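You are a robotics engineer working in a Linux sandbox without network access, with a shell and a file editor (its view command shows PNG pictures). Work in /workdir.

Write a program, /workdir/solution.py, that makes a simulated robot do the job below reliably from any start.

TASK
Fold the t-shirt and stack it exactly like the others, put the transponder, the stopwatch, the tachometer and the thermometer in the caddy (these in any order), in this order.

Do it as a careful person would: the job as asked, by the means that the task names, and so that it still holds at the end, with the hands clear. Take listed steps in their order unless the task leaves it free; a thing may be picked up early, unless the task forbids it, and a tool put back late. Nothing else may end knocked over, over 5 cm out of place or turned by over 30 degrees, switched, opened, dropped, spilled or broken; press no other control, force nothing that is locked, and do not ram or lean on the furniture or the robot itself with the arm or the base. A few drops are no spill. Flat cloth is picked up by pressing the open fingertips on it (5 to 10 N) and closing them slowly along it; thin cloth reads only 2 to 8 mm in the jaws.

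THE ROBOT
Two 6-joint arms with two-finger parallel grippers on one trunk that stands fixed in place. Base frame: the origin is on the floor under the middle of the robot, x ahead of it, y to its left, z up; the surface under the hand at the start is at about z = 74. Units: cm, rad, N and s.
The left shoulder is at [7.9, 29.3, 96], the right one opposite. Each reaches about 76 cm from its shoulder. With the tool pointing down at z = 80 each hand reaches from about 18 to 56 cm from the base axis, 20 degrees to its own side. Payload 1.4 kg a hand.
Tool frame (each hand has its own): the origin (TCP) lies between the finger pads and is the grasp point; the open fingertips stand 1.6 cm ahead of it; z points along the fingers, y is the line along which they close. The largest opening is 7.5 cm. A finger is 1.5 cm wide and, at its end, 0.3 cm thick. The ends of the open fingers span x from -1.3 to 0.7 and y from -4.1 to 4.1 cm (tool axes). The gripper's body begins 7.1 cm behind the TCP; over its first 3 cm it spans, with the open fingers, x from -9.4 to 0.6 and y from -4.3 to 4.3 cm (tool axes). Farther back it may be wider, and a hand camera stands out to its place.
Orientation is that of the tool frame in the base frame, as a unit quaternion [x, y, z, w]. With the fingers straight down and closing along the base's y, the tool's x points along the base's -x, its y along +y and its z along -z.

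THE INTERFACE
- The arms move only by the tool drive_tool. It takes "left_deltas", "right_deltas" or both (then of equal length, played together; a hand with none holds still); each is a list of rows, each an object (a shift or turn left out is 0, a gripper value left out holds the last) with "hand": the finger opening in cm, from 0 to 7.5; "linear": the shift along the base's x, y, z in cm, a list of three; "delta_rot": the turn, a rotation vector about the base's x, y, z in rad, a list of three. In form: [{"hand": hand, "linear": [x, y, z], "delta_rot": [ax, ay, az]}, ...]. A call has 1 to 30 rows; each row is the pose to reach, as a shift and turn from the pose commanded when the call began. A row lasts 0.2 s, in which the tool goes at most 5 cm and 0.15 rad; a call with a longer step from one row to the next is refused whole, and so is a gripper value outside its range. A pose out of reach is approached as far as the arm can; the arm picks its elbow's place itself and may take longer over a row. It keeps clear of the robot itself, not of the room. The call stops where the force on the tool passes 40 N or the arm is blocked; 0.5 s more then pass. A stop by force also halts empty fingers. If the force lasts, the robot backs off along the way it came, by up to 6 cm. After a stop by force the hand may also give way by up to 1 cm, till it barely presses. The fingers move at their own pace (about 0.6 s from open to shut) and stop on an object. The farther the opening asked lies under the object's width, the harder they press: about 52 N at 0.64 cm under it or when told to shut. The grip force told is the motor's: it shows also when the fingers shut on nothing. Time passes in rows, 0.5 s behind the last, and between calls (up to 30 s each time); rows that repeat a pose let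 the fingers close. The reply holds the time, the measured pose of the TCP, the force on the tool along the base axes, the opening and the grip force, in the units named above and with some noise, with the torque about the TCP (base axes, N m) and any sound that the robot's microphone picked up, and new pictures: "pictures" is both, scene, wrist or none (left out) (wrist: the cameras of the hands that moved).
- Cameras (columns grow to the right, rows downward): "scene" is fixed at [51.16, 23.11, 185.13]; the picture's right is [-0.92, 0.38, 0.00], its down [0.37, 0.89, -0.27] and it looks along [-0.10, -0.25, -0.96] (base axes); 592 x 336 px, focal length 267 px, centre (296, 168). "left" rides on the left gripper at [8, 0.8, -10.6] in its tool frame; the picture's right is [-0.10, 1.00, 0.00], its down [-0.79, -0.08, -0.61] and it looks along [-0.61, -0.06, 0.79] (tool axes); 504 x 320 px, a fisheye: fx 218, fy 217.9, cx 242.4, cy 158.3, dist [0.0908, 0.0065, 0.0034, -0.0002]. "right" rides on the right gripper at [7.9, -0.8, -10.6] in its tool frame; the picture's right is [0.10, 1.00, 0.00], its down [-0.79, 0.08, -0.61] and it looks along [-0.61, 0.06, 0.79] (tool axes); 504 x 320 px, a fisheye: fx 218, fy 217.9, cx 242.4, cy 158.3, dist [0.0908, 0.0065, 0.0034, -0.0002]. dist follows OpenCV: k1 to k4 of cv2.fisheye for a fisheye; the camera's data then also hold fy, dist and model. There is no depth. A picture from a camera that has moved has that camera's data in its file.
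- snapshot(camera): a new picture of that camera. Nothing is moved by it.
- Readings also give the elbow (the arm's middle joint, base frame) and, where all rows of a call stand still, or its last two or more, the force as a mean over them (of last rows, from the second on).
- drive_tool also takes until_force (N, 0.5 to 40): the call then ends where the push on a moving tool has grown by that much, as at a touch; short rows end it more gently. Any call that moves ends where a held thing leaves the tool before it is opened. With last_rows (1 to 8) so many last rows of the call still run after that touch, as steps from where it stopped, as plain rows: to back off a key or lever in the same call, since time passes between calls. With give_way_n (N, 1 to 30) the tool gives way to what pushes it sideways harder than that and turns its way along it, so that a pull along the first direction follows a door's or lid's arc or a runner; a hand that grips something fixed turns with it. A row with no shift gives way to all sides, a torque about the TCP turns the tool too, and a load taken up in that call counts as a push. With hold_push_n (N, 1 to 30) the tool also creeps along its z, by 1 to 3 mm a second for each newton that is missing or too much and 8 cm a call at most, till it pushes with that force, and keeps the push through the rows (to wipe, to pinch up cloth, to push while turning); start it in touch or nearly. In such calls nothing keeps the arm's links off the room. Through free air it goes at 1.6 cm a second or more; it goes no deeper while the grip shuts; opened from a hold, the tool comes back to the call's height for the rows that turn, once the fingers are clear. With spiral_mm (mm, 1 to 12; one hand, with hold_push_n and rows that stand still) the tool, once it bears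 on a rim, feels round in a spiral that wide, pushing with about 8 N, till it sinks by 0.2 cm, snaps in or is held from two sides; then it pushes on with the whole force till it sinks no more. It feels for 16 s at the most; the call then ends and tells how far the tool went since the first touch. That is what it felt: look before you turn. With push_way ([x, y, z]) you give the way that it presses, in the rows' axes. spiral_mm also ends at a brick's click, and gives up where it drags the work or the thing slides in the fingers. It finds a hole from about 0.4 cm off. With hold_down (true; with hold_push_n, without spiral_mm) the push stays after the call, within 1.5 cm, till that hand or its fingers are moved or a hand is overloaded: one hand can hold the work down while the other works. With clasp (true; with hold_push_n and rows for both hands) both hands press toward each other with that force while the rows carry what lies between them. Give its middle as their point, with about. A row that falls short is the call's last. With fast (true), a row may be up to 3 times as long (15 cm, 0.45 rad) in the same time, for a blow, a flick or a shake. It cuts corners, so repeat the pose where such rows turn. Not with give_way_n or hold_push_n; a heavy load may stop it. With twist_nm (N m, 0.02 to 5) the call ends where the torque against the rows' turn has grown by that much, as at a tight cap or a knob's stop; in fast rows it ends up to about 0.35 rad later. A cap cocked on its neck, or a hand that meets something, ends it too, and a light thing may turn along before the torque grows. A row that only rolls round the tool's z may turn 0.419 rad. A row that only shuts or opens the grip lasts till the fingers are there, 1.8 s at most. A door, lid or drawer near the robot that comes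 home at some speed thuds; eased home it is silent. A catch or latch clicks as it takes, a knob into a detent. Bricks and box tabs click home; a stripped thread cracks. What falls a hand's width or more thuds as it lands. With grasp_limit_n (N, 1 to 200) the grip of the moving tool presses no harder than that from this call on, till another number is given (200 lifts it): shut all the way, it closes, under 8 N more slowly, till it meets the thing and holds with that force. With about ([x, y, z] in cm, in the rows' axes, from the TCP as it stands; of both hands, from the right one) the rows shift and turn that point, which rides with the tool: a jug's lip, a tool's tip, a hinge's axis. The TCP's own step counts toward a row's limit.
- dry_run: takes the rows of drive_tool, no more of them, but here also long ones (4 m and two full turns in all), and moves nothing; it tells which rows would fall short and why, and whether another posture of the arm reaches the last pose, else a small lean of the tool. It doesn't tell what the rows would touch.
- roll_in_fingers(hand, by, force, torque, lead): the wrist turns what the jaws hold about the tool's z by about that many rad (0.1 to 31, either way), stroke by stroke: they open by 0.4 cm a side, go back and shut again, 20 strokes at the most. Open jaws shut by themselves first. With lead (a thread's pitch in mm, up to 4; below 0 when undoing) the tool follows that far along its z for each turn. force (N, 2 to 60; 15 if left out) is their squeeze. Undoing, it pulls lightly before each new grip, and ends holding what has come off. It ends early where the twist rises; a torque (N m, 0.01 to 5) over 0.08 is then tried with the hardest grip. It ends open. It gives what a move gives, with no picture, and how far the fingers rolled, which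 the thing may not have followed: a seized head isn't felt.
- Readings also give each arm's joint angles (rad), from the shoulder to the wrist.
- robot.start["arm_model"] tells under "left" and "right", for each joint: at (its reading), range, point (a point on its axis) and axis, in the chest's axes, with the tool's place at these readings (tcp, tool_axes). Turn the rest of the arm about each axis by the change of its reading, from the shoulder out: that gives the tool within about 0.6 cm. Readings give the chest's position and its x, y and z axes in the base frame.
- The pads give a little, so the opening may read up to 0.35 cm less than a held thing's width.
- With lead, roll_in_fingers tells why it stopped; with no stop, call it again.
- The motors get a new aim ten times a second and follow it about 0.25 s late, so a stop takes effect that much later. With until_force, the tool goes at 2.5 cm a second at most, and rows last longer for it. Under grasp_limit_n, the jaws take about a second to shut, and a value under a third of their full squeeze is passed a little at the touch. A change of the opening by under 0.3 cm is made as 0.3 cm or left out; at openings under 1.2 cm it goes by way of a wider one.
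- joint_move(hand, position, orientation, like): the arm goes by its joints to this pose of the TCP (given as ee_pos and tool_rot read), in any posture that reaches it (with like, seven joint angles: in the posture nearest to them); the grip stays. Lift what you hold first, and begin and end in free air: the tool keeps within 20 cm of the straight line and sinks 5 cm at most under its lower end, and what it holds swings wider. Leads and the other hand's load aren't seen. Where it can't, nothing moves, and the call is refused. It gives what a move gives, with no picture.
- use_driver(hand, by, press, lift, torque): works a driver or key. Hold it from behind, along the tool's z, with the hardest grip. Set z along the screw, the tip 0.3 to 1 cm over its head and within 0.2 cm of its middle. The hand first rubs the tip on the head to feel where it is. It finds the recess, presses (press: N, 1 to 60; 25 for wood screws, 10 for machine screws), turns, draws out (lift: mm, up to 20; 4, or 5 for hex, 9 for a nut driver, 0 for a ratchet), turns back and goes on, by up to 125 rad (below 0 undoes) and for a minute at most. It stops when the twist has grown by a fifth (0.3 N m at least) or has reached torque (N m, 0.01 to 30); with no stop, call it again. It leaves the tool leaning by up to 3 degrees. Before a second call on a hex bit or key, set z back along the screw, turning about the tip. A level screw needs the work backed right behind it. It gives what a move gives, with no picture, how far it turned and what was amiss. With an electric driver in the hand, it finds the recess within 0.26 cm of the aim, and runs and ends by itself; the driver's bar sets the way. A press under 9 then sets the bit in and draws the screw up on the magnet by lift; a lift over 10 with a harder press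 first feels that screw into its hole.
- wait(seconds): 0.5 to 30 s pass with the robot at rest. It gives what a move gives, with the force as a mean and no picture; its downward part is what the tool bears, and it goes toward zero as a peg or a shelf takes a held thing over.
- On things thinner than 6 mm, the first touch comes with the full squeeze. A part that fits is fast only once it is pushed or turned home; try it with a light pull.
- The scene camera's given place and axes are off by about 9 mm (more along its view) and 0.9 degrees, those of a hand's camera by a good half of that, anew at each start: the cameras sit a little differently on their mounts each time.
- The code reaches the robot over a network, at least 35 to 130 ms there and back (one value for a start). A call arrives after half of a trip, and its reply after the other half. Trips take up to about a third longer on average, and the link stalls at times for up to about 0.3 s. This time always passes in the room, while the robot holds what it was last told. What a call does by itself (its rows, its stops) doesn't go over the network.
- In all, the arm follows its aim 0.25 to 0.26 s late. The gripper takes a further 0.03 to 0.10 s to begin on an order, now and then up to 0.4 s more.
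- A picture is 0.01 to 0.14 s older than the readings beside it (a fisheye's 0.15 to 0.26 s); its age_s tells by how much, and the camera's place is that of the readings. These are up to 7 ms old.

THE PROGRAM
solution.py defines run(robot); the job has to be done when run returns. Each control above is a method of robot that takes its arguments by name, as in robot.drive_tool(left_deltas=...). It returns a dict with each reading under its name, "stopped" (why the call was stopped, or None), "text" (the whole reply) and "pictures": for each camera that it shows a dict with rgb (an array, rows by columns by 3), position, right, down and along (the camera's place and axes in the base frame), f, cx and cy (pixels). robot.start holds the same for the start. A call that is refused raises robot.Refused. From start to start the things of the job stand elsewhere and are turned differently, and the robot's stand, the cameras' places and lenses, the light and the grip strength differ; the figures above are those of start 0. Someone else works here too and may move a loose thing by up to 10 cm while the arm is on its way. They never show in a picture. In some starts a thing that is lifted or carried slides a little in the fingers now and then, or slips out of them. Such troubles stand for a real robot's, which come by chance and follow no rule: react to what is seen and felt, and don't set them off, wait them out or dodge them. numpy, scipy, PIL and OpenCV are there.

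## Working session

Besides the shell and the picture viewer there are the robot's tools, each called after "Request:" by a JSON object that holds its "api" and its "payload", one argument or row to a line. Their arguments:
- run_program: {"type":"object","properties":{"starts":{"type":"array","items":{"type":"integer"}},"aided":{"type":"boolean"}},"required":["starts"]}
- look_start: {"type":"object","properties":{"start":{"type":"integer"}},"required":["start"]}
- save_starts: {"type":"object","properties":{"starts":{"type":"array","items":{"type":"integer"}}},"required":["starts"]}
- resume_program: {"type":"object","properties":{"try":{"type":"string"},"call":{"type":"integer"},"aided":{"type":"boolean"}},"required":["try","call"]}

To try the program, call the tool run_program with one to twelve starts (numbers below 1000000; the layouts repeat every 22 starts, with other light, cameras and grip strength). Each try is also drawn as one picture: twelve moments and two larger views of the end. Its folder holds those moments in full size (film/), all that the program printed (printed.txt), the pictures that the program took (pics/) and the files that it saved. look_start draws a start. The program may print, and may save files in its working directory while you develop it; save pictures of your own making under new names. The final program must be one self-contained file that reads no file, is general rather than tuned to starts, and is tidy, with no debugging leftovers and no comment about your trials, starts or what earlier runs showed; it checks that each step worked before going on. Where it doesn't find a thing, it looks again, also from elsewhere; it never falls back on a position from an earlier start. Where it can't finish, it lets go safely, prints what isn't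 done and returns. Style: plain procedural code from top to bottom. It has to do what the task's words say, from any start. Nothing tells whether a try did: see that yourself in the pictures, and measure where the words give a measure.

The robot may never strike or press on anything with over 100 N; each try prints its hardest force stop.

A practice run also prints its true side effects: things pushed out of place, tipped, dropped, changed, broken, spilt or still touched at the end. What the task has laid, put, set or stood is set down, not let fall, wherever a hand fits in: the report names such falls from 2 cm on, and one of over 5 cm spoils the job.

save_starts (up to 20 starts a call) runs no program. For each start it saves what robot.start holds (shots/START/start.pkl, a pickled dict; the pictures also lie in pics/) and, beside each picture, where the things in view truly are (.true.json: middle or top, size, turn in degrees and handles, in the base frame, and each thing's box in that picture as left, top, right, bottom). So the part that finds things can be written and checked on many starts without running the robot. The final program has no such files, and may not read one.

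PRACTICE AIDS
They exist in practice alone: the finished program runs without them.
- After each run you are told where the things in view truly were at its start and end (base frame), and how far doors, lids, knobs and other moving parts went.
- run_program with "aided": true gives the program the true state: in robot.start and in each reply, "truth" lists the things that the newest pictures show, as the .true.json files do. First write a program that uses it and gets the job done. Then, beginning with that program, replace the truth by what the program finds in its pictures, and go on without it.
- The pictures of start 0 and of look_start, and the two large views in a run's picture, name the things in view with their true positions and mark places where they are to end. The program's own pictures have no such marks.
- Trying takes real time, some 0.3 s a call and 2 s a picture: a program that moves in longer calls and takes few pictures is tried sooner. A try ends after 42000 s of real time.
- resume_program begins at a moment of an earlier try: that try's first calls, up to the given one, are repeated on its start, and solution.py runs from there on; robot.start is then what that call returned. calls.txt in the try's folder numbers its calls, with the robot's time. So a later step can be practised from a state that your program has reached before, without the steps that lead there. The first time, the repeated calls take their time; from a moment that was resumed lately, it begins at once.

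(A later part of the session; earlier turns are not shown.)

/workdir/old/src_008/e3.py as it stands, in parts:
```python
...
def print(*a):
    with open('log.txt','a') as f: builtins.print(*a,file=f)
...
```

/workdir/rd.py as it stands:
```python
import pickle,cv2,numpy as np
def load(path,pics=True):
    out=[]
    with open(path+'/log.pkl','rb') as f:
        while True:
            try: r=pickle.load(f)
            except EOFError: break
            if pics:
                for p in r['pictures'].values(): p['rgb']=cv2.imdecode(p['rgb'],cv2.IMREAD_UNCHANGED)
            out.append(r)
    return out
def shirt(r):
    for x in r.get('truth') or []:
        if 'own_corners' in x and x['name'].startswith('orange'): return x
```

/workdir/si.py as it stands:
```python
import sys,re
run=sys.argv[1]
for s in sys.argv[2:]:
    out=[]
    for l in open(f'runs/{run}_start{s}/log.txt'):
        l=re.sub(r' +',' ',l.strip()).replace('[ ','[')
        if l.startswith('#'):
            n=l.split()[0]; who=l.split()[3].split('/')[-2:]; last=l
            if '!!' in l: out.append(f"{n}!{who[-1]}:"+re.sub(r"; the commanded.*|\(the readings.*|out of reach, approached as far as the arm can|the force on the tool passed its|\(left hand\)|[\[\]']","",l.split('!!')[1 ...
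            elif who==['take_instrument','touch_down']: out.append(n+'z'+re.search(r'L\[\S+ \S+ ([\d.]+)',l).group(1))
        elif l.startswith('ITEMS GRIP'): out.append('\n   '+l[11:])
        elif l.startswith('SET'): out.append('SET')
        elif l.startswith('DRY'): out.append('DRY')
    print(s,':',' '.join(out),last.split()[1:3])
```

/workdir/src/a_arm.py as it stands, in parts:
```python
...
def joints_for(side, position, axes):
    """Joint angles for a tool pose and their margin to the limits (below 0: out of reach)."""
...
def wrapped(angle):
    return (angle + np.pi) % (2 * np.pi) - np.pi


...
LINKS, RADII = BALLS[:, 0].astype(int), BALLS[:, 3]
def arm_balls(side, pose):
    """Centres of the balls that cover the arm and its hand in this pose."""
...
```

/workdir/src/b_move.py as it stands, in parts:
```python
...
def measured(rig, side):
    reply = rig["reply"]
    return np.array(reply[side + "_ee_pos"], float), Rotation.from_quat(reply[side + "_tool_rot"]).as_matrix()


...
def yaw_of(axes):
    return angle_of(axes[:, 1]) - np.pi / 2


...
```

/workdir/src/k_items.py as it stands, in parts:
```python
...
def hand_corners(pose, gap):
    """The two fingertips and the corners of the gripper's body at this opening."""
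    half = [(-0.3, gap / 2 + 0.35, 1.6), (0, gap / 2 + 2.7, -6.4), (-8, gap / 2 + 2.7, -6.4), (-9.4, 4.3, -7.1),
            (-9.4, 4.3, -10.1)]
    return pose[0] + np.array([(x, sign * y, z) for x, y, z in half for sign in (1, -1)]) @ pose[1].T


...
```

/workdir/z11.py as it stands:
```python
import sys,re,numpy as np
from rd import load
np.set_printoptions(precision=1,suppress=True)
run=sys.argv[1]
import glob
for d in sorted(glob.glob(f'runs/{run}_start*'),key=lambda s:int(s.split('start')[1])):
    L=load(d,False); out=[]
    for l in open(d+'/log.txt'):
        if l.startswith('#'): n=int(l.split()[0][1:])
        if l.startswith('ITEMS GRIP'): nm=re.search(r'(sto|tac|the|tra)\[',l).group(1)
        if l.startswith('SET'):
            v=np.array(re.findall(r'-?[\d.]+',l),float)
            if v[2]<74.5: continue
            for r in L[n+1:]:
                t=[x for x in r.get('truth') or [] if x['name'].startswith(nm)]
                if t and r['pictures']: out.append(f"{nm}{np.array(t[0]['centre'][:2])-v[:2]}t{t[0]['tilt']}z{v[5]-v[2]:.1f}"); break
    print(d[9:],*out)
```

Request:
{"api": "run_program", "payload": {
  "starts": [4,5,8,9,10,11,12,13,14,18,20,21],
  "aided": true
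}}

```text
start 4: the program ran to its end; ended at 541 s after 523 calls; force stops 0; side effects: race caddy was pushed out of place; race transponder was dropped, not set down; tachometer was let fall 4 cm into its place; picture: runs/016_start4/film.png
truly, at the start (base frame, cm): orange club t-shirt middle [44.0, -4.7, 77.7], its own corners (two of the hem, then the upper outer ends) [[45.2, -11.5, 74.2], [42.2, -7.1, 74.2], [43.0, 6.3, 74.1], [50.3, -6.1, 74.5]], the middle of its top edge [44.7, -1.3, 79.8], 16% lying open; transponder middle [64.3, 21.9, 74.8], turned -147.0 degrees; race caddy top [28.2, 31.7, 74.4], turned -90.0 degrees; stopwatch middle [55.1, 39.6, 74.8], turned -80.0 degrees; tachometer middle [42.2, 31.2, 74.9], turned -6.0 degrees; thermometer middle [48.8, 25.7, 74.9], turned -32.0 degrees; caddy middle [28.2, 31.7, 75.7], turned -90.0 degrees; folded club t-shirt middle [30.1, -42.8, 77.1], turned -89.0 degrees; folded club t-shirt middle [29.9, -43.6, 75.0], turned -91.0 degrees
truly, at the end (base frame, cm): orange club t-shirt middle [44.0, -4.7, 77.7], its own corners (two of the hem, then the upper outer ends) [[45.2, -11.5, 74.2], [42.2, -7.1, 74.2], [43.0, 6.3, 74.1], [50.3, -6.1, 74.5]], the middle of its top edge [44.7, -1.3, 79.8], 16% lying open; race caddy top [36.9, 40.8, 74.4], turned 179.0 degrees; stopwatch middle [32.7, 45.8, 75.2], turned -121.0 degrees; tachometer middle [34.1, 36.9, 75.3], turned -76.0 degrees; thermometer middle [38.0, 44.0, 75.8], turned 159.0 degrees; caddy middle [36.9, 40.8, 75.7], turned 179.0 degrees; folded club t-shirt middle [30.1, -42.8, 77.1], turned -89.0 degrees; folded club t-shirt middle [29.9, -43.6, 75.0], turned -91.0 degrees
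truly, parts that move: bit case lid turns from 0 (shut) to 180 (open) degrees: 180 at the start, 180 to 180 on the way, 180 at the end
Not done: not in the caddy: transponder

start 5: the program ran to its end; ended at 206 s after 187 calls; force stops 0; side effects: none; picture: runs/016_start5/film.png
truly, at the start (base frame, cm): orange club t-shirt middle [47.0, 7.7, 77.7], its own corners (two of the hem, then the upper outer ends) [[45.8, 14.5, 74.2], [48.8, 10.0, 74.2], [48.0, -3.3, 74.1], [40.7, 9.1, 74.5]], the middle of its top edge [46.3, 4.3, 79.8], 17% lying open; transponder middle [46.2, 33.2, 74.8], turned -71.0 degrees; race caddy top [33.2, 41.7, 74.4], turned -90.0 degrees; stopwatch middle [59.9, 41.8, 74.8], turned 97.0 degrees; tachometer middle [47.4, 55.3, 74.9], turned 98.0 degrees; thermometer middle [57.7, 32.3, 74.9], turned -62.0 degrees; caddy middle [33.2, 41.7, 75.7], turned -90.0 degrees; folded club t-shirt middle [37.8, -32.0, 77.1], turned -87.0 degrees; folded club t-shirt middle [37.7, -32.6, 75.0], turned -90.0 degrees
truly, at the end (base frame, cm): orange club t-shirt middle [47.0, 7.7, 77.7], its own corners (two of the hem, then the upper outer ends) [[45.8, 14.5, 74.2], [48.8, 10.0, 74.2], [48.0, -3.3, 74.1], [40.7, 9.1, 74.5]], the middle of its top edge [46.3, 4.3, 79.8], 17% lying open; transponder middle [36.4, 38.4, 75.2], turned 90.0 degrees; race caddy top [33.2, 41.7, 74.4], turned -90.0 degrees; stopwatch middle [30.6, 37.9, 75.2], turned -172.0 degrees; tachometer middle [30.1, 44.2, 75.3], turned 180.0 degrees; thermometer middle [36.4, 43.8, 75.3], turned 0.0 degrees; folded club t-shirt middle [37.8, -32.0, 77.1], turned -87.0 degrees; folded club t-shirt middle [37.7, -32.6, 75.0], turned -90.0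 degrees; caddy middle [33.2, 41.7, 75.7], turned -90.0 degrees
truly, parts that move: bit case lid turns from 0 (shut) to 180 (open) degrees: 180 at the start, 180 to 180 on the way, 180 at the end

start 8: the program ran to its end; ended at 354 s after 297 calls; force stops 0; side effects: none; picture: runs/016_start8/film.png
truly, at the start (base frame, cm): orange club t-shirt middle [42.0, -2.3, 77.7], its own corners (two of the hem, then the upper outer ends) [[40.8, 4.5, 74.2], [43.8, 0.0, 74.2], [43.0, -13.3, 74.1], [35.7, -0.9, 74.5]], the middle of its top edge [41.3, -5.7, 79.8], 17% lying open; transponder middle [53.3, 21.9, 74.8], turned 101.0 degrees; race caddy top [28.2, 31.7, 74.4], turned -90.0 degrees; stopwatch middle [47.3, 41.0, 74.8], turned -34.0 degrees; tachometer middle [47.1, 32.0, 74.9], turned 1.0 degrees; thermometer middle [62.6, 22.6, 74.9], turned 158.0 degrees; caddy middle [28.2, 31.7, 75.7], turned -90.0 degrees; folded club t-shirt middle [29.0, -42.2, 77.1], turned -88.0 degrees; folded club t-shirt middle [28.8, -43.0, 75.0], turned -91.0 degrees
truly, at the end (base frame, cm): orange club t-shirt middle [42.0, -2.3, 77.7], its own corners (two of the hem, then the upper outer ends) [[40.8, 4.5, 74.2], [43.8, 0.0, 74.2], [43.0, -13.3, 74.1], [35.7, -0.9, 74.5]], the middle of its top edge [41.3, -5.7, 79.8], 17% lying open; transponder middle [30.7, 28.8, 75.2], turned -80.0 degrees; race caddy top [28.2, 31.7, 74.4], turned -90.0 degrees; stopwatch middle [25.7, 29.8, 75.9], turned -2.0 degrees; tachometer middle [24.1, 35.3, 75.3], turned 0.0 degrees; thermometer middle [71.3, 29.3, 74.9], turned -177.0 degrees; caddy middle [28.2, 31.7, 75.7], turned -90.0 degrees; folded club t-shirt middle [29.0, -42.2, 77.1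], turned -88.0 degrees; folded club t-shirt middle [28.8, -43.0, 75.0], turned -91.0 degrees
truly, parts that move: bit case lid turns from 0 (shut) to 180 (open) degrees: 180 at the start, 180 to 180 on the way, 180 at the end
Not done: not in the caddy: thermometer

start 9: the program ran to its end; ended at 267 s after 226 calls; force stops 2, the hardest at 53 N; side effects: none; picture: runs/016_start9/film.png
truly, at the start (base frame, cm): orange club t-shirt middle [42.0, 7.7, 77.7], its own corners (two of the hem, then the upper outer ends) [[40.8, 14.5, 74.2], [43.8, 10.0, 74.2], [43.0, -3.3, 74.1], [35.7, 9.1, 74.5]], the middle of its top edge [41.3, 4.3, 79.8], 17% lying open; transponder middle [47.8, 36.0, 74.8], turned -71.0 degrees; race caddy top [28.2, 41.7, 74.4], turned -90.0 degrees; stopwatch middle [43.4, 45.5, 74.8], turned -99.0 degrees; tachometer middle [43.8, 53.5, 74.9], turned -145.0 degrees; thermometer middle [61.8, 34.0, 74.9], turned 114.0 degrees; caddy middle [28.2, 41.7, 75.7], turned -90.0 degrees; folded club t-shirt middle [31.1, -33.0, 77.1], turned -91.0 degrees; folded club t-shirt middle [30.8, -33.9, 75.0], turned -93.0 degrees
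truly, at the end (base frame, cm): orange club t-shirt middle [42.0, 7.7, 77.7], its own corners (two of the hem, then the upper outer ends) [[40.8, 14.5, 74.2], [43.8, 10.0, 74.2], [43.0, -3.3, 74.1], [35.7, 9.1, 74.5]], the middle of its top edge [41.3, 4.3, 79.8], 17% lying open; transponder middle [32.2, 37.2, 75.2], turned 90.0 degrees; race caddy top [28.2, 41.7, 74.4], turned -90.0 degrees; stopwatch middle [26.0, 38.4, 75.2], turned 10.0 degrees; tachometer middle [43.6, 53.3, 74.9], turned -147.0 degrees; thermometer middle [31.6, 43.5, 75.3], turned 180.0 degrees; folded club t-shirt middle [31.1, -33.0, 77.1], turned -91.0 degrees; folded club t-shirt middle [30.8, -33.9, 75.0], turned -93.0 degrees; caddy middle [28.2, 41.7, 75.7], turned -90.0 degrees
Not done: not in the caddy: tachometer

start 10: the program ran to its end; ended at 211 s after 196 calls; force stops 0; side effects: none; picture: runs/016_start10/film.png
truly, at the start (base frame, cm): orange club t-shirt middle [43.9, 12.5, 77.5], its own corners (two of the hem, then the upper outer ends) [[35.8, 12.9, 74.2], [43.4, 14.8, 74.1], [45.6, 2.7, 74.1], [37.8, 19.8, 74.3]], the middle of its top edge [53.0, 7.2, 74.1], 17% lying open; transponder middle [43.1, 40.7, 74.8], turned -5.0 degrees; race caddy top [28.2, 46.7, 74.4], turned -90.0 degrees; stopwatch middle [44.0, 50.7, 74.8], turned -44.0 degrees; tachometer middle [66.4, 47.5, 74.9], turned 44.0 degrees; thermometer middle [52.1, 35.9, 74.9], turned -164.0 degrees; caddy middle [28.2, 46.7, 75.7], turned -90.0 degrees; folded club t-shirt middle [30.6, -21.0, 77.1], turned -87.0 degrees; folded club t-shirt middle [30.6, -21.6, 75.0], turned -89.0 degrees
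truly, at the end (base frame, cm): orange club t-shirt middle [43.9, 12.5, 77.5], its own corners (two of the hem, then the upper outer ends) [[35.8, 12.9, 74.2], [43.4, 14.8, 74.1], [45.6, 2.7, 74.1], [37.8, 19.8, 74.3]], the middle of its top edge [53.0, 7.2, 74.1], 17% lying open; transponder middle [32.6, 42.5, 75.2], turned -179.0 degrees; race caddy top [28.2, 46.7, 74.4], turned -90.0 degrees; stopwatch middle [25.8, 43.2, 75.2], turned 0.0 degrees; tachometer middle [25.2, 49.2, 75.3], turned -179.0 degrees; thermometer middle [31.5, 48.6, 75.3], turned 0.0 degrees; folded club t-shirt middle [30.6, -21.0, 77.1], turned -87.0 degrees; folded club t-shirt middle [30.6, -21.6, 75.0], turned -89.0 degrees; caddy middle [28.2, 46.7, 75.7], turned -90.0 degrees

start 11: the program ran to its end; ended at 287 s after 272 calls; force stops 2, the hardest at 42 N; side effects: none; picture: runs/016_start11/film.png
truly, at the start (base frame, cm): orange club t-shirt middle [42.1, -4.5, 77.5], its own corners (two of the hem, then the upper outer ends) [[50.2, -5.0, 74.2], [42.6, -6.8, 74.1], [40.4, 5.3, 74.1], [48.2, -11.8, 74.3]], the middle of its top edge [33.0, 0.8, 74.1], 17% lying open; transponder middle [51.3, 21.9, 74.8], turned 65.0 degrees; race caddy top [28.2, 31.7, 74.4], turned -90.0 degrees; stopwatch middle [69.4, 28.3, 74.8], turned 88.0 degrees; tachometer middle [43.7, 43.1, 74.9], turned 36.0 degrees; thermometer middle [59.5, 22.5, 74.9], turned -110.0 degrees; caddy middle [28.2, 31.7, 75.7], turned -90.0 degrees; folded club t-shirt middle [29.7, -39.5, 77.1], turned -91.0 degrees; folded club t-shirt middle [29.5, -40.5, 75.0], turned -94.0 degrees
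truly, at the end (base frame, cm): orange club t-shirt middle [42.1, -4.5, 77.5], its own corners (two of the hem, then the upper outer ends) [[50.2, -5.0, 74.2], [42.6, -6.8, 74.1], [40.4, 5.3, 74.1], [48.2, -11.8, 74.3]], the middle of its top edge [33.0, 0.8, 74.1], 17% lying open; transponder middle [31.6, 28.3, 75.2], turned 89.0 degrees; race caddy top [28.2, 31.7, 74.4], turned -90.0 degrees; stopwatch middle [25.4, 28.8, 75.2], turned 177.0 degrees; tachometer middle [24.6, 34.9, 75.3], turned 179.0 degrees; thermometer middle [31.1, 34.8, 75.3], turned -1.0 degrees; caddy middle [28.2, 31.7, 75.7], turned -90.0 degrees; folded club t-shirt middle [29.7, -39.5, 77.1], turned -91.0 degrees; folded club t-shirt middle [29.5, -40.5, 75.0], turned -94.0 degrees

start 12: the program ran to its end; ended at 272 s after 232 calls; force stops 0; side effects: none; picture: runs/016_start12/film.png
truly, at the start (base frame, cm): orange club t-shirt middle [42.0, 2.7, 77.7], its own corners (two of the hem, then the upper outer ends) [[40.8, 9.5, 74.2], [43.8, 5.0, 74.2], [43.0, -8.3, 74.1], [35.7, 4.1, 74.5]], the middle of its top edge [41.3, -0.7, 79.8], 17% lying open; transponder middle [45.9, 30.0, 74.8], turned -88.0 degrees; race caddy top [28.2, 36.7, 74.4], turned -90.0 degrees; stopwatch middle [44.7, 37.9, 74.8], turned 149.0 degrees; tachometer middle [66.9, 32.7, 74.9], turned -13.0 degrees; thermometer middle [53.4, 23.9, 74.9], turned -122.0 degrees; caddy middle [28.2, 36.7, 75.7], turned -90.0 degrees; folded club t-shirt middle [30.1, -34.0, 77.1], turned -85.0 degrees; folded club t-shirt middle [30.3, -34.5, 75.0], turned -88.0 degrees
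truly, at the end (base frame, cm): orange club t-shirt middle [42.0, 2.7, 77.7], its own corners (two of the hem, then the upper outer ends) [[40.8, 9.5, 74.2], [43.8, 5.0, 74.2], [43.0, -8.3, 74.1], [35.7, 4.1, 74.5]], the middle of its top edge [41.3, -0.7, 79.8], 17% lying open; transponder middle [31.6, 33.4, 75.2], turned 90.0 degrees; race caddy top [28.2, 36.7, 74.4], turned -90.0 degrees; stopwatch middle [25.6, 33.7, 75.2], turned 179.0 degrees; tachometer middle [25.1, 39.9, 75.3], turned 180.0 degrees; thermometer middle [31.1, 40.0, 75.3], turned -2.0 degrees; folded club t-shirt middle [30.1, -34.0, 77.1], turned -85.0 degrees; folded club t-shirt middle [30.3, -34.5, 75.0], turned -88.0 degrees; caddy middle [28.2, 36.7, 75.7], turned -90.0 degrees

start 13: the program ran to its end; ended at 236 s after 208 calls; force stops 0; side effects: none; picture: runs/016_start13/film.png
truly, at the start (base frame, cm): orange club t-shirt middle [42.1, -4.5, 77.5], its own corners (two of the hem, then the upper outer ends) [[50.2, -5.0, 74.2], [42.6, -6.8, 74.1], [40.4, 5.3, 74.1], [48.2, -11.8, 74.3]], the middle of its top edge [33.0, 0.8, 74.1], 17% lying open; transponder middle [41.9, 23.9, 74.8], turned -97.0 degrees; race caddy top [28.2, 31.7, 74.4], turned -90.0 degrees; stopwatch middle [52.1, 37.2, 74.8], turned -30.0 degrees; tachometer middle [65.7, 27.5, 74.9], turned -84.0 degrees; thermometer middle [48.0, 23.3, 74.9], turned -143.0 degrees; caddy middle [28.2, 31.7, 75.7], turned -90.0 degrees; folded club t-shirt middle [30.0, -40.2, 77.1], turned -87.0 degrees; folded club t-shirt middle [30.0, -40.8, 75.0], turned -89.0 degrees
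truly, at the end (base frame, cm): orange club t-shirt middle [42.1, -4.5, 77.5], its own corners (two of the hem, then the upper outer ends) [[50.2, -5.0, 74.2], [42.6, -6.8, 74.1], [40.4, 5.3, 74.1], [48.2, -11.8, 74.3]], the middle of its top edge [33.0, 0.8, 74.1], 17% lying open; transponder middle [31.3, 28.0, 75.2], turned 89.0 degrees; race caddy top [28.2, 31.7, 74.4], turned -90.0 degrees; stopwatch middle [25.3, 28.6, 75.2], turned -1.0 degrees; tachometer middle [24.8, 34.7, 75.3], turned 0.0 degrees; thermometer middle [30.4, 34.0, 75.3], turned 0.0 degrees; caddy middle [28.2, 31.7, 75.7], turned -90.0 degrees; folded club t-shirt middle [30.0, -40.2, 77.1], turned -87.0 degrees; folded club t-shirt middle [30.0, -40.8, 75.0], turned -89.0 degrees
truly, parts that move: bit case lid turns from 0 (shut) to 180 (open) degrees: 180 at the start, 180 to 180 on the way, 180 at the end

start 14: the program ran to its end; ended at 362 s after 346 calls; force stops 0; side effects: none; picture: runs/016_start14/film.png
truly, at the start (base frame, cm): orange club t-shirt middle [42.0, -2.3, 77.7], its own corners (two of the hem, then the upper outer ends) [[40.8, 4.5, 74.2], [43.8, 0.0, 74.2], [43.0, -13.3, 74.1], [35.7, -0.9, 74.5]], the middle of its top edge [41.3, -5.7, 79.8], 17% lying open; transponder middle [56.2, 19.4, 74.8], turned -24.0 degrees; race caddy top [28.2, 31.7, 74.4], turned -90.0 degrees; stopwatch middle [47.8, 42.8, 74.8], turned 82.0 degrees; tachometer middle [51.5, 33.6, 74.9], turned -3.0 degrees; thermometer middle [61.8, 23.6, 74.9], turned 178.0 degrees; caddy middle [28.2, 31.7, 75.7], turned -90.0 degrees; folded club t-shirt middle [30.1, -42.8, 77.1], turned -89.0 degrees
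truly, at the end (base frame, cm): orange club t-shirt middle [42.0, -2.3, 77.7], its own corners (two of the hem, then the upper outer ends) [[40.8, 4.5, 74.2], [43.8, 0.0, 74.2], [43.0, -13.3, 74.1], [35.7, -0.9, 74.5]], the middle of its top edge [41.3, -5.7, 79.8], 17% lying open; transponder middle [30.8, 28.8, 75.2], turned 89.0 degrees; race caddy top [28.2, 31.7, 74.4], turned -90.0 degrees; stopwatch middle [24.5, 29.3, 75.2], turned 179.0 degrees; tachometer middle [23.7, 35.1, 75.3], turned 0.0 degrees; thermometer middle [30.1, 33.5, 76.0], turned 0.0 degrees; caddy middle [28.2, 31.7, 75.7], turned -90.0 degrees; folded club t-shirt middle [30.1, -42.8, 77.1], turned -89.0 degrees; folded club t-shirt middle [29.9, -43.6, 75.0], turned -91.0 degrees

start 18: the program ran to its end; ended at 237 s after 210 calls; force stops 0; side effects: none; picture: runs/016_start18/film.png
truly, at the start (base frame, cm): orange club t-shirt middle [42.1, 5.5, 77.5], its own corners (two of the hem, then the upper outer ends) [[50.2, 5.0, 74.2], [42.6, 3.2, 74.1], [40.4, 15.3, 74.1], [48.2, -1.8, 74.3]], the middle of its top edge [33.0, 10.8, 74.1], 17% lying open; transponder middle [45.7, 36.2, 74.8], turned 90.0 degrees; race caddy top [28.2, 41.7, 74.4], turned -90.0 degrees; stopwatch middle [46.4, 50.7, 74.8], turned 16.0 degrees; tachometer middle [63.7, 41.1, 74.9], turned -45.0 degrees; thermometer middle [62.3, 32.1, 74.9], turned 152.0 degrees; caddy middle [28.2, 41.7, 75.7], turned -90.0 degrees; folded club t-shirt middle [29.9, -27.5, 77.1], turned -87.0 degrees; folded club t-shirt middle [29.9, -28.1, 75.0], turned -89.0 degrees
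truly, at the end (base frame, cm): orange club t-shirt middle [42.1, 5.5, 77.5], its own corners (two of the hem, then the upper outer ends) [[50.2, 5.0, 74.2], [42.6, 3.2, 74.1], [40.4, 15.3, 74.1], [48.2, -1.8, 74.3]], the middle of its top edge [33.0, 10.8, 74.1], 17% lying open; transponder middle [32.4, 37.7, 75.2], turned 89.0 degrees; race caddy top [28.2, 41.7, 74.4], turned -90.0 degrees; stopwatch middle [25.0, 38.9, 75.2], turned 11.0 degrees; tachometer middle [25.0, 45.1, 75.3], turned -1.0 degrees; thermometer middle [31.2, 43.6, 75.3], turned 179.0 degrees; folded club t-shirt middle [29.9, -27.5, 77.1], turned -87.0 degrees; folded club t-shirt middle [29.9, -28.1, 75.0], turned -89.0 degrees; caddy middle [28.2, 41.7, 75.7], turned -90.0 degrees

start 20: the program ran to its end; ended at 215 s after 183 calls; force stops 0; side effects: none; picture: runs/016_start20/film.png
truly, at the start (base frame, cm): orange club t-shirt middle [44.0, -4.7, 77.7], its own corners (two of the hem, then the upper outer ends) [[45.2, -11.5, 74.2], [42.2, -7.0, 74.2], [43.0, 6.3, 74.1], [50.3, -6.1, 74.5]], the middle of its top edge [44.7, -1.3, 79.8], 16% lying open; transponder middle [44.9, 24.9, 74.8], turned -119.0 degrees; race caddy top [28.2, 31.7, 74.4], turned -90.0 degrees; stopwatch middle [68.3, 37.4, 74.8], turned 25.0 degrees; tachometer middle [44.5, 34.4, 74.9], turned 54.0 degrees; thermometer middle [53.0, 24.9, 74.9], turned -45.0 degrees; caddy middle [28.2, 31.7, 75.7], turned -90.0 degrees; folded club t-shirt middle [29.3, -42.6, 77.1], turned -90.0 degrees; folded club t-shirt middle [29.1, -43.5, 75.0], turned -93.0 degrees
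truly, at the end (base frame, cm): orange club t-shirt middle [44.0, -4.7, 77.7], its own corners (two of the hem, then the upper outer ends) [[45.2, -11.5, 74.2], [42.2, -7.0, 74.2], [43.0, 6.3, 74.1], [50.3, -6.1, 74.5]], the middle of its top edge [44.7, -1.3, 79.8], 16% lying open; transponder middle [31.1, 29.1, 75.2], turned -89.0 degrees; race caddy top [28.2, 31.7, 74.4], turned -90.0 degrees; stopwatch middle [25.4, 28.1, 75.2], turned 177.0 degrees; tachometer middle [24.8, 35.5, 75.3], turned -178.0 degrees; thermometer middle [30.8, 35.9, 75.3], turned -1.0 degrees; caddy middle [28.2, 31.7, 75.7], turned -90.0 degrees; folded club t-shirt middle [29.3, -42.6, 77.1], turned -90.0 degrees; folded club t-shirt middle [29.1, -43.5, 75.0], turned -93.0 degrees
truly, parts that move: bit case lid turns from 0 (shut) to 180 (open) degrees: 180 at the start, 180 to 180 on the way, 180 at the end

start 21: the program ran to its end; ended at 394 s after 330 calls; force stops 0; side effects: none; picture: runs/016_start21/film.png
truly, at the start (base frame, cm): orange club t-shirt middle [43.9, -2.5, 77.5], its own corners (two of the hem, then the upper outer ends) [[35.8, -2.1, 74.2], [43.4, -0.2, 74.1], [45.6, -12.3, 74.1], [37.8, 4.8, 74.3]], the middle of its top edge [53.0, -7.8, 74.1], 17% lying open; transponder middle [48.0, 25.8, 74.8], turned -82.0 degrees; race caddy top [28.2, 31.7, 74.4], turned -90.0 degrees; stopwatch middle [56.1, 42.5, 74.8], turned 132.0 degrees; tachometer middle [50.1, 33.9, 74.9], turned 12.0 degrees; thermometer middle [68.3, 23.1, 74.9], turned 106.0 degrees; caddy middle [28.2, 31.7, 75.7], turned -90.0 degrees; folded club t-shirt middle [30.7, -40.3, 77.1], turned -86.0 degrees
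truly, at the end (base frame, cm): orange club t-shirt middle [43.9, -2.5, 77.5], its own corners (two of the hem, then the upper outer ends) [[35.8, -2.1, 74.2], [43.4, -0.2, 74.1], [45.6, -12.3, 74.1], [37.8, 4.8, 74.3]], the middle of its top edge [53.0, -7.8, 74.1], 17% lying open; transponder middle [31.2, 28.7, 75.2], turned 0.0 degrees; race caddy top [28.2, 31.7, 74.4], turned -90.0 degrees; stopwatch middle [61.6, 43.2, 74.8], turned -130.0 degrees; tachometer middle [24.8, 36.1, 75.3], turned -179.0 degrees; thermometer middle [31.4, 33.9, 75.3], turned 179.0 degrees; caddy middle [28.2, 31.7, 75.7], turned -90.0 degrees; folded club t-shirt middle [30.7, -40.3, 77.1], turned -86.0 degrees; folded club t-shirt middle [30.8, -40.9, 75.0], turned -89.0 degrees
truly, parts that move: bit case lid turns from 0 (shut) to 180 (open) degrees: 180 at the start, 180 to 180 on the way, 180 at the end
Not done: not in the caddy: stopwatch
```

```bash
cd /workdir; python3 z11.py 016; python3 si.py 016 4 8 9 21 | cut -c1-210
```

```text
start4 the[ 0.1 -0.5]t0z0.2 sto[0.2 0. ]t0z0.2 tac[13.2 -2.9]t0z5.9 tac[ 1.1 -0.6]t0z0.2 tac[ 1.5 -1. ]t0z0.1 tac[-5.9 -3.2]t0z4.6 tac[-8.3 -4.9]t0z5.9
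start5 tra[-0.5  0.9]t0z-0.2 the[-0.4  1. ]t0z-0.2 sto[-0.4  0.6]t0z-0.1 tac[-0.3  0.6]t0z0.1
start8 tra[-0.7  0.8]t0z0.2 tac[-1.   0.7]t0z0.1 sto[-0.4  1.7]t18z0.6
start9 tra[ 0.3 -0.4]t0z0.0 sto[0.4 0. ]t0z-0.1 the[ 0.3 -0.5]t0z-0.1
start10 tra[ 0.9 -0.6]t0z0.2 the[ 0.6 -0.7]t0z0.0 sto[ 0.8 -0.6]t0z0.0 tac[ 0.8 -0.9]t0z0.2
start11 tra[-0.1 -0.2]t0z0.0 the[-0.1 -0.1]t0z-0.1 sto[-0.1 -0.2]t0z0.1 tac[-0.3 -0.7]t0z0.9
start12 the[-0.5  0.8]t0z0.0 sto[-0.3  0.2]t0z0.0 tac[-0.2  0. ]t0z0.2 tra[-0.4  0.5]t0z0.2
start13 tra[-0.3  0.5]t0z-0.1 the[-1.   0.4]t0z-0.1 sto[-0.3  0.5]t0z0.1 tac[-0.3  0.2]t0z0.1
start14 tra[-0.2  0.4]t0z0.0 tac[-0.2 -0.2]t0z0.2 the[-0.2 -1.1]t19z0.2 sto[-0.1  0. ]t0z0.2
start18 tra[ 0.  -0.7]t0z0.0 the[-0.5 -1.3]t0z-0.2 tac[-0.1 -0.9]t0z0.1 sto[-0.4 -0.7]t0z0.0
start20 tra[-0.3  0.5]t0z-0.2 the[-0.4  1.5]t0z-0.1 tac[0.  0.9]t0z0.1 sto[-0.2  0. ]t0z-0.1
start21 tac[-0.2  0.3]t0z0.8 tra[-1.3  1. ]t0z0.1 the[-0.8  0.4]t0z0.7
4 : 
   True [0.48, 0.3, -0.83] -1.57 0 tra[65.6 21.1]e[1.3 -0.8]a89t0 #31z76.7 SET #36!open_and_rise: "left hand : row 1 (row 1: the arm cant take that pose from this posture; short by 0.0 cm and 0.052 rad)" #39!lo
   True [0.0, 0.0, -1.0] 3.14 0 the[46.9 24.6]e[0.3 -1. ]a-0t0 #59z76.2 #61!take_instrument: stopped in row 4 : the held thing left the tool 
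   True [0.0, 0.0, -1.0] 0.0 0 the[47. 24.7]e[0.7 -0.8]a1t0 #85z75.9 SET 
   True [0.0, 0.0, -1.0] -3.14 0 the[51.1 25.8]e[0. -0.6]a-1t0 #132z75.8 SET 
   True [0.12, -0.0, -0.99] -3.14 0 sto[56. 39.8]e[0.9 0.2]a-10t0 #160z75.9 SET 
   True [0.0, 0.0, -1.0] 0.0 0 tac[42.9 31.1]e[0.7 -0.1]a0t0 #187z75.8 #190!set_down: stopped in row 5 : the held thing left the tool SET 
   False [0.0, 0.0, -1.0] 0.0 0 tac[38.9 29.9]e[0.7 -2.6]a0t0 
   True [0.0, 0.0, -1.0] -3.14 0 tac[38.4 32.1]e[0.2 -0.4]a0t0 #244z76.1 SET 
   True [0.0, 0.0, -1.0] 0.0 0 tac[27. 35.2]e[0.9 0.4]a2t0 #276z76.2 #279!set_down: the left forearm leant on something, up to 8 N #280!touch_down: the left forearm leant on something, up to 23 N, stopped in ro
   True [0.0, 0.0, -1.0] 0.0 0 tac[35.1 38.6]e[0.8 0.5]a0t0 #308z76.2 #311!set_down: the left forearm leant on something, up to 26 N, stopped in row 8 : the arm was blocked (hand on something ou #312!set_down: 
   True [0.0, 0.0, -1.0] 3.14 0 tac[35.3 38.7]e[0.3 0.1]a1t0 #337z76.5 #340!set_down: the left forearm leant on something, up to 28 N, stopped in row 27 : the arm was blocked SET ['t=None', 'real=1411']
8 : #17!survey: stopped in row 9 : the arm was blocked 
   True [0.18, -0.07, -0.98] -3.14 -0.2 the[63. 23.]e[0.4 0.4]a1t0 #36z75.9 
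   True [0.0, 0.0, -1.0] -3.14 0 tra[53.4 21.7]e[0.1 -0.2]a-1t0 #46z75.9 SET 
   True [0.0, 0.0, -1.0] 3.14 0 tra[53.3 26.7]e[0.8 -0.3]a-0t0 #62z75.9 SET 
   True [0.4, 0.06, -0.91] -0.09 0.35 the[67.2 30.4]e[-0.2 -0.2]a-0t0 #75z75.5 #80!take_instrument: stopped in row 11 : the arm was blocked (hand on something outside) 
   True [0.0, 0.0, -1.0] 0.0 0 sto[47.5 40.4]e[0.2 -0.6]a0t0 #84!touch_down: stopped in row 7 : the arm was blocked (hand on something outside) 
   True [0.0, 0.0, -1.0] 0.0 0 tac[47.1 31.6]e[0. -0.4]a-0t0 #93z75.8 SET 
   True [0.33, -0.1, -0.94] -3.14 -0.35 the[68.1 30.6]e[0. -0.1]a1t0 #106z75.6 
   True [0.0, 0.0, -1.0] -0.36 0 sto[47.2 40. ]e[-0.1 -1. ]a0t0 #115z77.1 
   True [0.45, 0.51, -0.74] -0.31 0.2 the[68.6 30.3]e[-0.4 -0.4]a-0t0 #124z75.9 #127!withdraw: stopped in row 13 : the arm was blocked 
   True [0.0, 0.0, -1.0] 0.36 0 sto[47.3 40.4]e[0. -0.5]a0t0 #135z77.3 
   True [0.46, -0.43, -0.78] -2.58 -0.35 the[69.7 30.4]e[-0.1 -0.1]a-2t0 #144z75.5 
   True [0.2, 0.29, -0.94] 0.0 0 sto[46.9 39.9]e[-0.4 -1. ]a0t0 #154z75.8 SET 
   True [0.55, -0.39, -0.74] -2.47 -0.2 the[70.6 30.6]e[-0.6 0.3]a3t0 #167z75.7 
   True [0.46, -0.43, -0.78] -2.76 -0.35 the[70. 28.3]e[-0.9 -0.9]a-2t0 #177z76.8 
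   True [0.4, 0.09, -0.91] 2.7 -0.35 the[70.2 28.3]e[-1.1 -1. ]a-2t0 #187z75.5 ['t=None', 'real=842']
9 : 
   True [0.32, 0.14, -0.94] 0.0 0 the[62.6 34.4]e[0.8 0.4]a0t0 #31z76. SET 
   True [0.0, 0.0, -1.0] -3.14 0 tra[47.7 35.8]e[-0.1 -0.2]a-2t0 #45z75.9 SET 
   True [0.12, 0.02, -0.99] 0.0 0 the[54.8 39.2]e[0.5 0.2]a-0t0 #58z75.7 
   True [0.0, 0.0, -1.0] 2.96 0 sto[43.1 45.7]e[-0.3 0.2]a-0t0 #67z75.8 SET 
   True [0.0, 0.0, -1.0] 3.14 0 tac[43.5 54. ]e[-0.3 0.5]a-1t0 #79!touch_down: stopped in row 7 : the arm was blocked (hand on something outside) 
   True [0.0, 0.0, -1.0] 0.0 0 the[48.1 39.4]e[0.3 0.2]a-0t0 #87z75.7 SET #95!take_instrument: the left forearm leant on something, up to 20 N, stopped in row 19 : the arm was blocked (forearm on somethin #98!t
   False [0.0, 0.0, -1.0] 0.0 0 tac[43.1 54.4]e[-0.7 0.9]a-1t0 #107!take_instrument: stopped in row 11 :  limit at 53 N  
   True [0.2, -0.29, -0.94] -3.14 0 tac[43.8 53.4]e[0. -0.1]a-1t0 #111z78.8 
   True [-0.2, 0.29, -0.94] 0.0 0 tac[43.3 54.2]e[-0.5 0.7]a-0t0 #120!touch_down: stopped in row 4 :  limit at 40 N  
   True [0.0, 0.0, -1.0] -2.78 0 tac[43.5 53.9]e[-0.3 0.4]a-1t0 #128z77.3 #132!take_instrument: the left forearm leant on something, up to 16 N, stopped in row 16 : the arm was blocked 
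   True [0.0, 0.0, -1.0] -0.36 0 tac[43.4 53.7]e[-0.2 0.4]a-0t0 #135!take_instrument: the left forearm leant on something, up to 24 N, stopped in row 5 : the arm was blocked #136!open_and_rise: the left forearm
   True [0.0, 0.0, -1.0] 0.36 0 tac[43.4 53.8]e[-0.2 0.5]a-1t0 #142!take_instrument: the left forearm leant on something, up to 14 N, stopped in row 5 : the arm was blocked ['t=None', 'real=670']
21 : 
   True [0.55, 0.14, -0.83] 0.0 0 the[66.9 23.5]e[-1.4 0.4]a-1t0 #37z75.5 SET 
   True [0.0, 0.0, -1.0] -3.14 0 tra[47.9 26.3]e[-0.1 0.5]a1t0 #51z76.1 #53!take_instrument: stopped in row 3 : the held thing left the tool 
   True [0.0, 0.0, -1.0] 0.0 0 the[45.6 44.1]e[0.4 0.4]a-0t0 #67z77.6 
   True [0.08, 0.08, -0.99] 0.0 0 sto[55.2 42.5]e[-0.9 -0. ]a3t0 #76z78.9 
   True [0.0, 0.0, -1.0] -3.14 0 tac[49.9 34. ]e[-0.2 0.1]a-2t0 #87z76.3 SET 
   True [0.0, 0.0, -1.0] -1.57 0 tra[47. 25.4]e[-0.3 0.4]a-1t0 #102z76.5 SET 
   True [0.34, 0.1, -0.94] 0.0 0 the[44.9 43.6]e[-0.2 -0.1]a-0t0 #115!touch_down: stopped in row 7 : the arm was blocked (hand on something outside) 
   True [0.11, 0.05, -0.99] -0.18 0 sto[55.1 42.5]e[-1. -0.]a-5t0 #125z77.5 #126!take_instrument: stopped in row 2 : the held thing left the tool 
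   True [0.0, 0.0, -1.0] 0.36 0 the[45.7 44.8]e[0.6 1.1]a-0t0 #144z79. #148!take_instrument: the left forearm leant on something, up to 37 N, stopped in row 12 : the arm was blocked (hand on something o 
   True [0.32, -0.14, -0.94] -2.96 0 sto[60.5 43.9]e[-1.2 0.3]a5t0 #153z76.8 #156!withdraw: stopped in row 11 : the arm was blocked 
   True [0.0, 0.0, -1.0] -0.36 0 the[45.3 43.6]e[0.2 -0.1]a-0t0 #165z76.6 #168!set_down: the left forearm leant on something, up to 4 N SET #173!take_instrument: the left forearm leant on something, up to 17 N 
   True [0.25, -0.24, -0.94] 2.96 0 sto[59.6 43.7]e[-2. 0.5]a6t0 #179!take_instrument: left hand : row 4 (row 4: joint 4 at its end (1 is at the shoulder); short by 0.3 cm and 0.017 rad) 
   True [0.22, 0.06, -0.97] -3.12 -0.2 sto[60.2 43.1]e[-1.4 -0.1]a-5t0 #188z77.9 #191!withdraw: stopped in row 11 : the arm was blocked 
   True [0.32, -0.46, -0.83] 2.96 0 sto[60.3 43.2]e[-1.3 0. ]a-5t0 #197!take_instrument: the left forearm leant on something, up to 14 N, stopped in row 15 : the arm was blocked (hand on something o #207!take_i
   True [0.17, 0.1, -0.98] -0.36 0.2 sto[62.2 43.9]e[0.6 0.7]a0t0 #218!touch_down: stopped in row 7 : the arm was blocked (hand on something outside) ['t=None', 'real=914']
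```

```bash
cd /workdir; cat view5.py; for s in 21 9; do grep "^#" runs/016_start$s/log.txt | sed 's/real=[0-9]* //; s/fill_caddy\///' | awk -v s=$s '{n=substr($1,2)+0; if ((s==21 && n>=62 && n<=77)||(s==9 && ((n>=74 && n<=80)||(n>=95&&n<=99)))) print}' | cut -c1-220; done
```

```text
from rd import *
import sys
# view5.py run cols width start:n+cam ...   (cam l r s)
ims=[];L={};W=int(sys.argv[3])
for a in sys.argv[4:]:
    s,b=a.split(':'); log=L.get(s) or L.setdefault(s,load(f'runs/{sys.argv[1]}_start{s}'))
    for x in b.split(','):
        p=log[int(x[:-1])]['pictures'].get(dict(l='left',r='right',s='scene')[x[-1]])
        if p is None: print('none',s,x); continue
        im=cv2.resize(p['rgb'][:,:,::-1],(W,int(W*.635))); cv2.putText(im,f"{s}:{x}",(3,15),0,0.5,(0,255,255)); ims.append(im)
c=int(sys.argv[2]); ims+=[0*ims[0]]*(-len(ims)%c)
cv2.imwrite('v/s.png',np.vstack([np.hstack(ims[i:i+c]) for i in range(0,len(ims),c)]))
#62 t=93.3 take_instrument/settle 
#63 t=94.4 take_instrument/settle 
#64 t=95.5 take_instrument/settle 
#65 t=None take_instrument 
#66 t=98.2 take_instrument L[45.5 41.8 81.8] F[-1 -6  3] g5.14/0 
#67 t=100.3 take_instrument/touch_down L[45.3 41.9 77.6] F[ 0 -6  4] g5.12/0 
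#68 t=103.1 take_instrument/open_and_rise L[44.7 41.6 91.1] F[-4 -2 -2] g5.2/0 
#69 t=105.8 look_at_instruments/overview/withdraw L[ 20.3  14.1 103.4] F[-2  3 -3] g0.0/46 R[ 21.1 -13.9 103. ] F[0 1 0] g0.0/44 
#70 t=None look_at_instruments 
#71 t=109.7 take_instrument L[53.6 39.2 87.2] F[ 4 -8  6] g7.44/0 
#72 t=110.8 take_instrument/settle 
#73 t=111.9 take_instrument/settle 
#74 t=None take_instrument 
#75 t=114.5 take_instrument L[54.8 38.5 83.1] F[ 4 -5  5] g7.42/0 
#76 t=116.6 take_instrument/touch_down L[55.2 38.6 78.9] F[ -1 -11   6] g7.42/0 
#77 t=119.6 take_instrument/open_and_rise L[54.4 38.6 91.3] F[-3 -1 -2] g7.16/0 
#74 t=None look_at_instruments 
#75 t=132.3 take_instrument L[41.4 50.4 86.4] F[ -2 -16   5] g7.48/0 
#76 t=133.4 take_instrument/settle 
#77 t=None take_instrument 
#78 t=136.0 take_instrument L[42.9 51.5 83.3] F[  1 -16  11] g5.78/0 
#79 t=138.6 take_instrument/touch_down L[43.6 51.8 80.2] F[ 1 -1  1] g5.78/0  !! ['stopped in row 7 (left hand): the arm was blocked (hand on something outside); the commanded pose is now the measured one']
#80 t=140.9 take_instrument/open_and_rise L[44.3 48.5 91.6] F[-2 -9 -6] g5.78/0 
#95 t=174.1 take_instrument L[39.4 47.1 88.2] F[2 0 0] g7.5/0  !! ['the left forearm leant on something, up to 20 N', 'stopped in row 19 (left hand): the arm was blocked (forearm on something outside); the commanded pose
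#96 t=175.2 take_instrument/settle 
#97 t=None take_instrument 
#98 t=177.2 take_instrument L[38.8 46.5 89. ] F[4 2 1] g7.5/0  !! ['the left forearm leant on something, up to 35 N', 'stopped in row 3 (left hand): the arm was blocked; the commanded pose is now the measured one']
#99 t=178.3 take_instrument/settle 
```

```bash
cd /workdir; python3 view5.py 016 3 504 21:65l,74l,70s 9:77l,97l,74s; cat > z12.py <<'E'
from view6 import *
for st,ns_ in ((21,(66,67,71,75,76)),(9,(75,78,79,95,98)),(8,(84,)),(4,(279,280,311))):
    L=load(f'runs/016_start{st}',False); rig=[r for r in L if 'rig' in r][0]['rig']
    print(st,'bound',rig['boxes']['bound'][1]-20,'fix',rig['fixes']['left'][:6].round(3).tolist())
    for n in ns_:
        r=L[n]; pose=measured(dict(reply=r),'left'); B=arm_balls('left',pose); y=B[:,1]+RADII; q=joints_for('left',*pose)[0]
        print('  ',n,'yaw',round(wrapped(yaw_of(pose[1])),2),'z',pose[1][:,2].round(2).tolist(),'ball',y.argmax(),B[y.argmax()],round(y.max(),1),'hand',hand_corners(pose,r['left_finger_gap'])[:,1].max().round(1),'q',q.round(2).tolist())
E
python3 z12.py
```

```text
21 bound 303 fix [0.005, 0.036, -0.045, 0.013, 0.002, -0.017]
   66 yaw 0.2 z [0.01, -0.05, -1.0] ball 13 [55.7 45.3 99.2] 48.8 hand 48.9 q [0.3, 0.84, 1.28, 1.02, -0.05, 0.1]
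   67 yaw 0.18 z [0.01, -0.05, -1.0] ball 13 [55.5 45.5 95. ] 49.0 hand 48.9 q [0.3, 0.9, 1.35, 0.9, -0.05, 0.12]
   71 yaw 0.75 z [0.16, 0.12, -0.98] ball 16 [55.9 41.6 96. ] 46.2 hand 48.5 q [0.21, 0.9, 0.94, 1.12, 0.09, -0.54]
   75 yaw 0.74 z [0.08, 0.02, -1.0] ball 16 [57.8 41.7 91.5] 46.3 hand 48.5 q [0.22, 1.15, 0.64, 1.27, 0.0, -0.52]
   76 yaw 0.72 z [0.09, 0.01, -1.0] ball 16 [58.2 41.9 87.2] 46.5 hand 48.7 q [0.22, 1.19, 0.72, 1.14, -0.01, -0.5]
9 bound 303 fix [0.024, 0.002, -0.004, 0.013, -0.05, -0.032]
   75 yaw -0.9 z [-0.11, 0.0, -0.99] ball 19 [37.8 56.6 98.9] 58.5 hand 54.4 q [0.4, 0.72, 1.32, 1.2, 0.04, 1.3]
   78 yaw -0.93 z [-0.09, 0.1, -0.99] ball 19 [39.2 56.5 96.2] 58.4 hand 54.2 q [0.38, 0.78, 1.36, 1.04, 0.13, 1.3]
   79 yaw -0.94 z [-0.11, 0.15, -0.98] ball 19 [40.4 56.2 93.5] 58.1 hand 54.1 q [0.36, 0.86, 1.35, 0.97, 0.18, 1.29]
   95 yaw 1.74 z [-0.05, 0.02, -1.0] ball 13 [ 44.8  54.6 105.5] 58.1 hand 57.0 q [0.56, 0.53, 1.54, 1.1, 0.04, -1.18]
   98 yaw 1.82 z [-0.12, -0.03, -0.99] ball 13 [ 45.1  54.6 105.6] 58.1 hand 56.9 q [0.56, 0.56, 1.47, 1.23, 0.04, -1.26]
8 bound 303 fix [-0.001, 0.002, -0.004, -0.019, -0.011, 0.042]
   84 yaw 1.0 z [-0.04, -0.05, -1.0] ball 13 [56.3 43.9 94.1] 47.4 hand 48.4 q [0.27, 0.94, 1.31, 0.95, -0.04, -0.73]
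4 bound 303 fix [0.015, 0.003, -0.001, 0.006, -0.039, -0.005]
   279 yaw 1.5 z [-0.04, 0.03, -1.0] ball 13 [38.5 45.5 98.6] 49.0 hand 48.4 q [0.44, 0.32, 2.17, 0.68, 0.05, -1.06]
   280 yaw 1.48 z [-0.04, 0.06, -1.0] ball 13 [39.4 45.5 95.3] 49.0 hand 48.7 q [0.43, 0.43, 2.18, 0.55, 0.07, -1.05]
   311 yaw 1.47 z [-0.09, 0.03, -1.0] ball 13 [43.2 45.4 98.5] 48.9 hand 48.6 q [0.39, 0.45, 1.95, 0.81, 0.06, -1.08]
```

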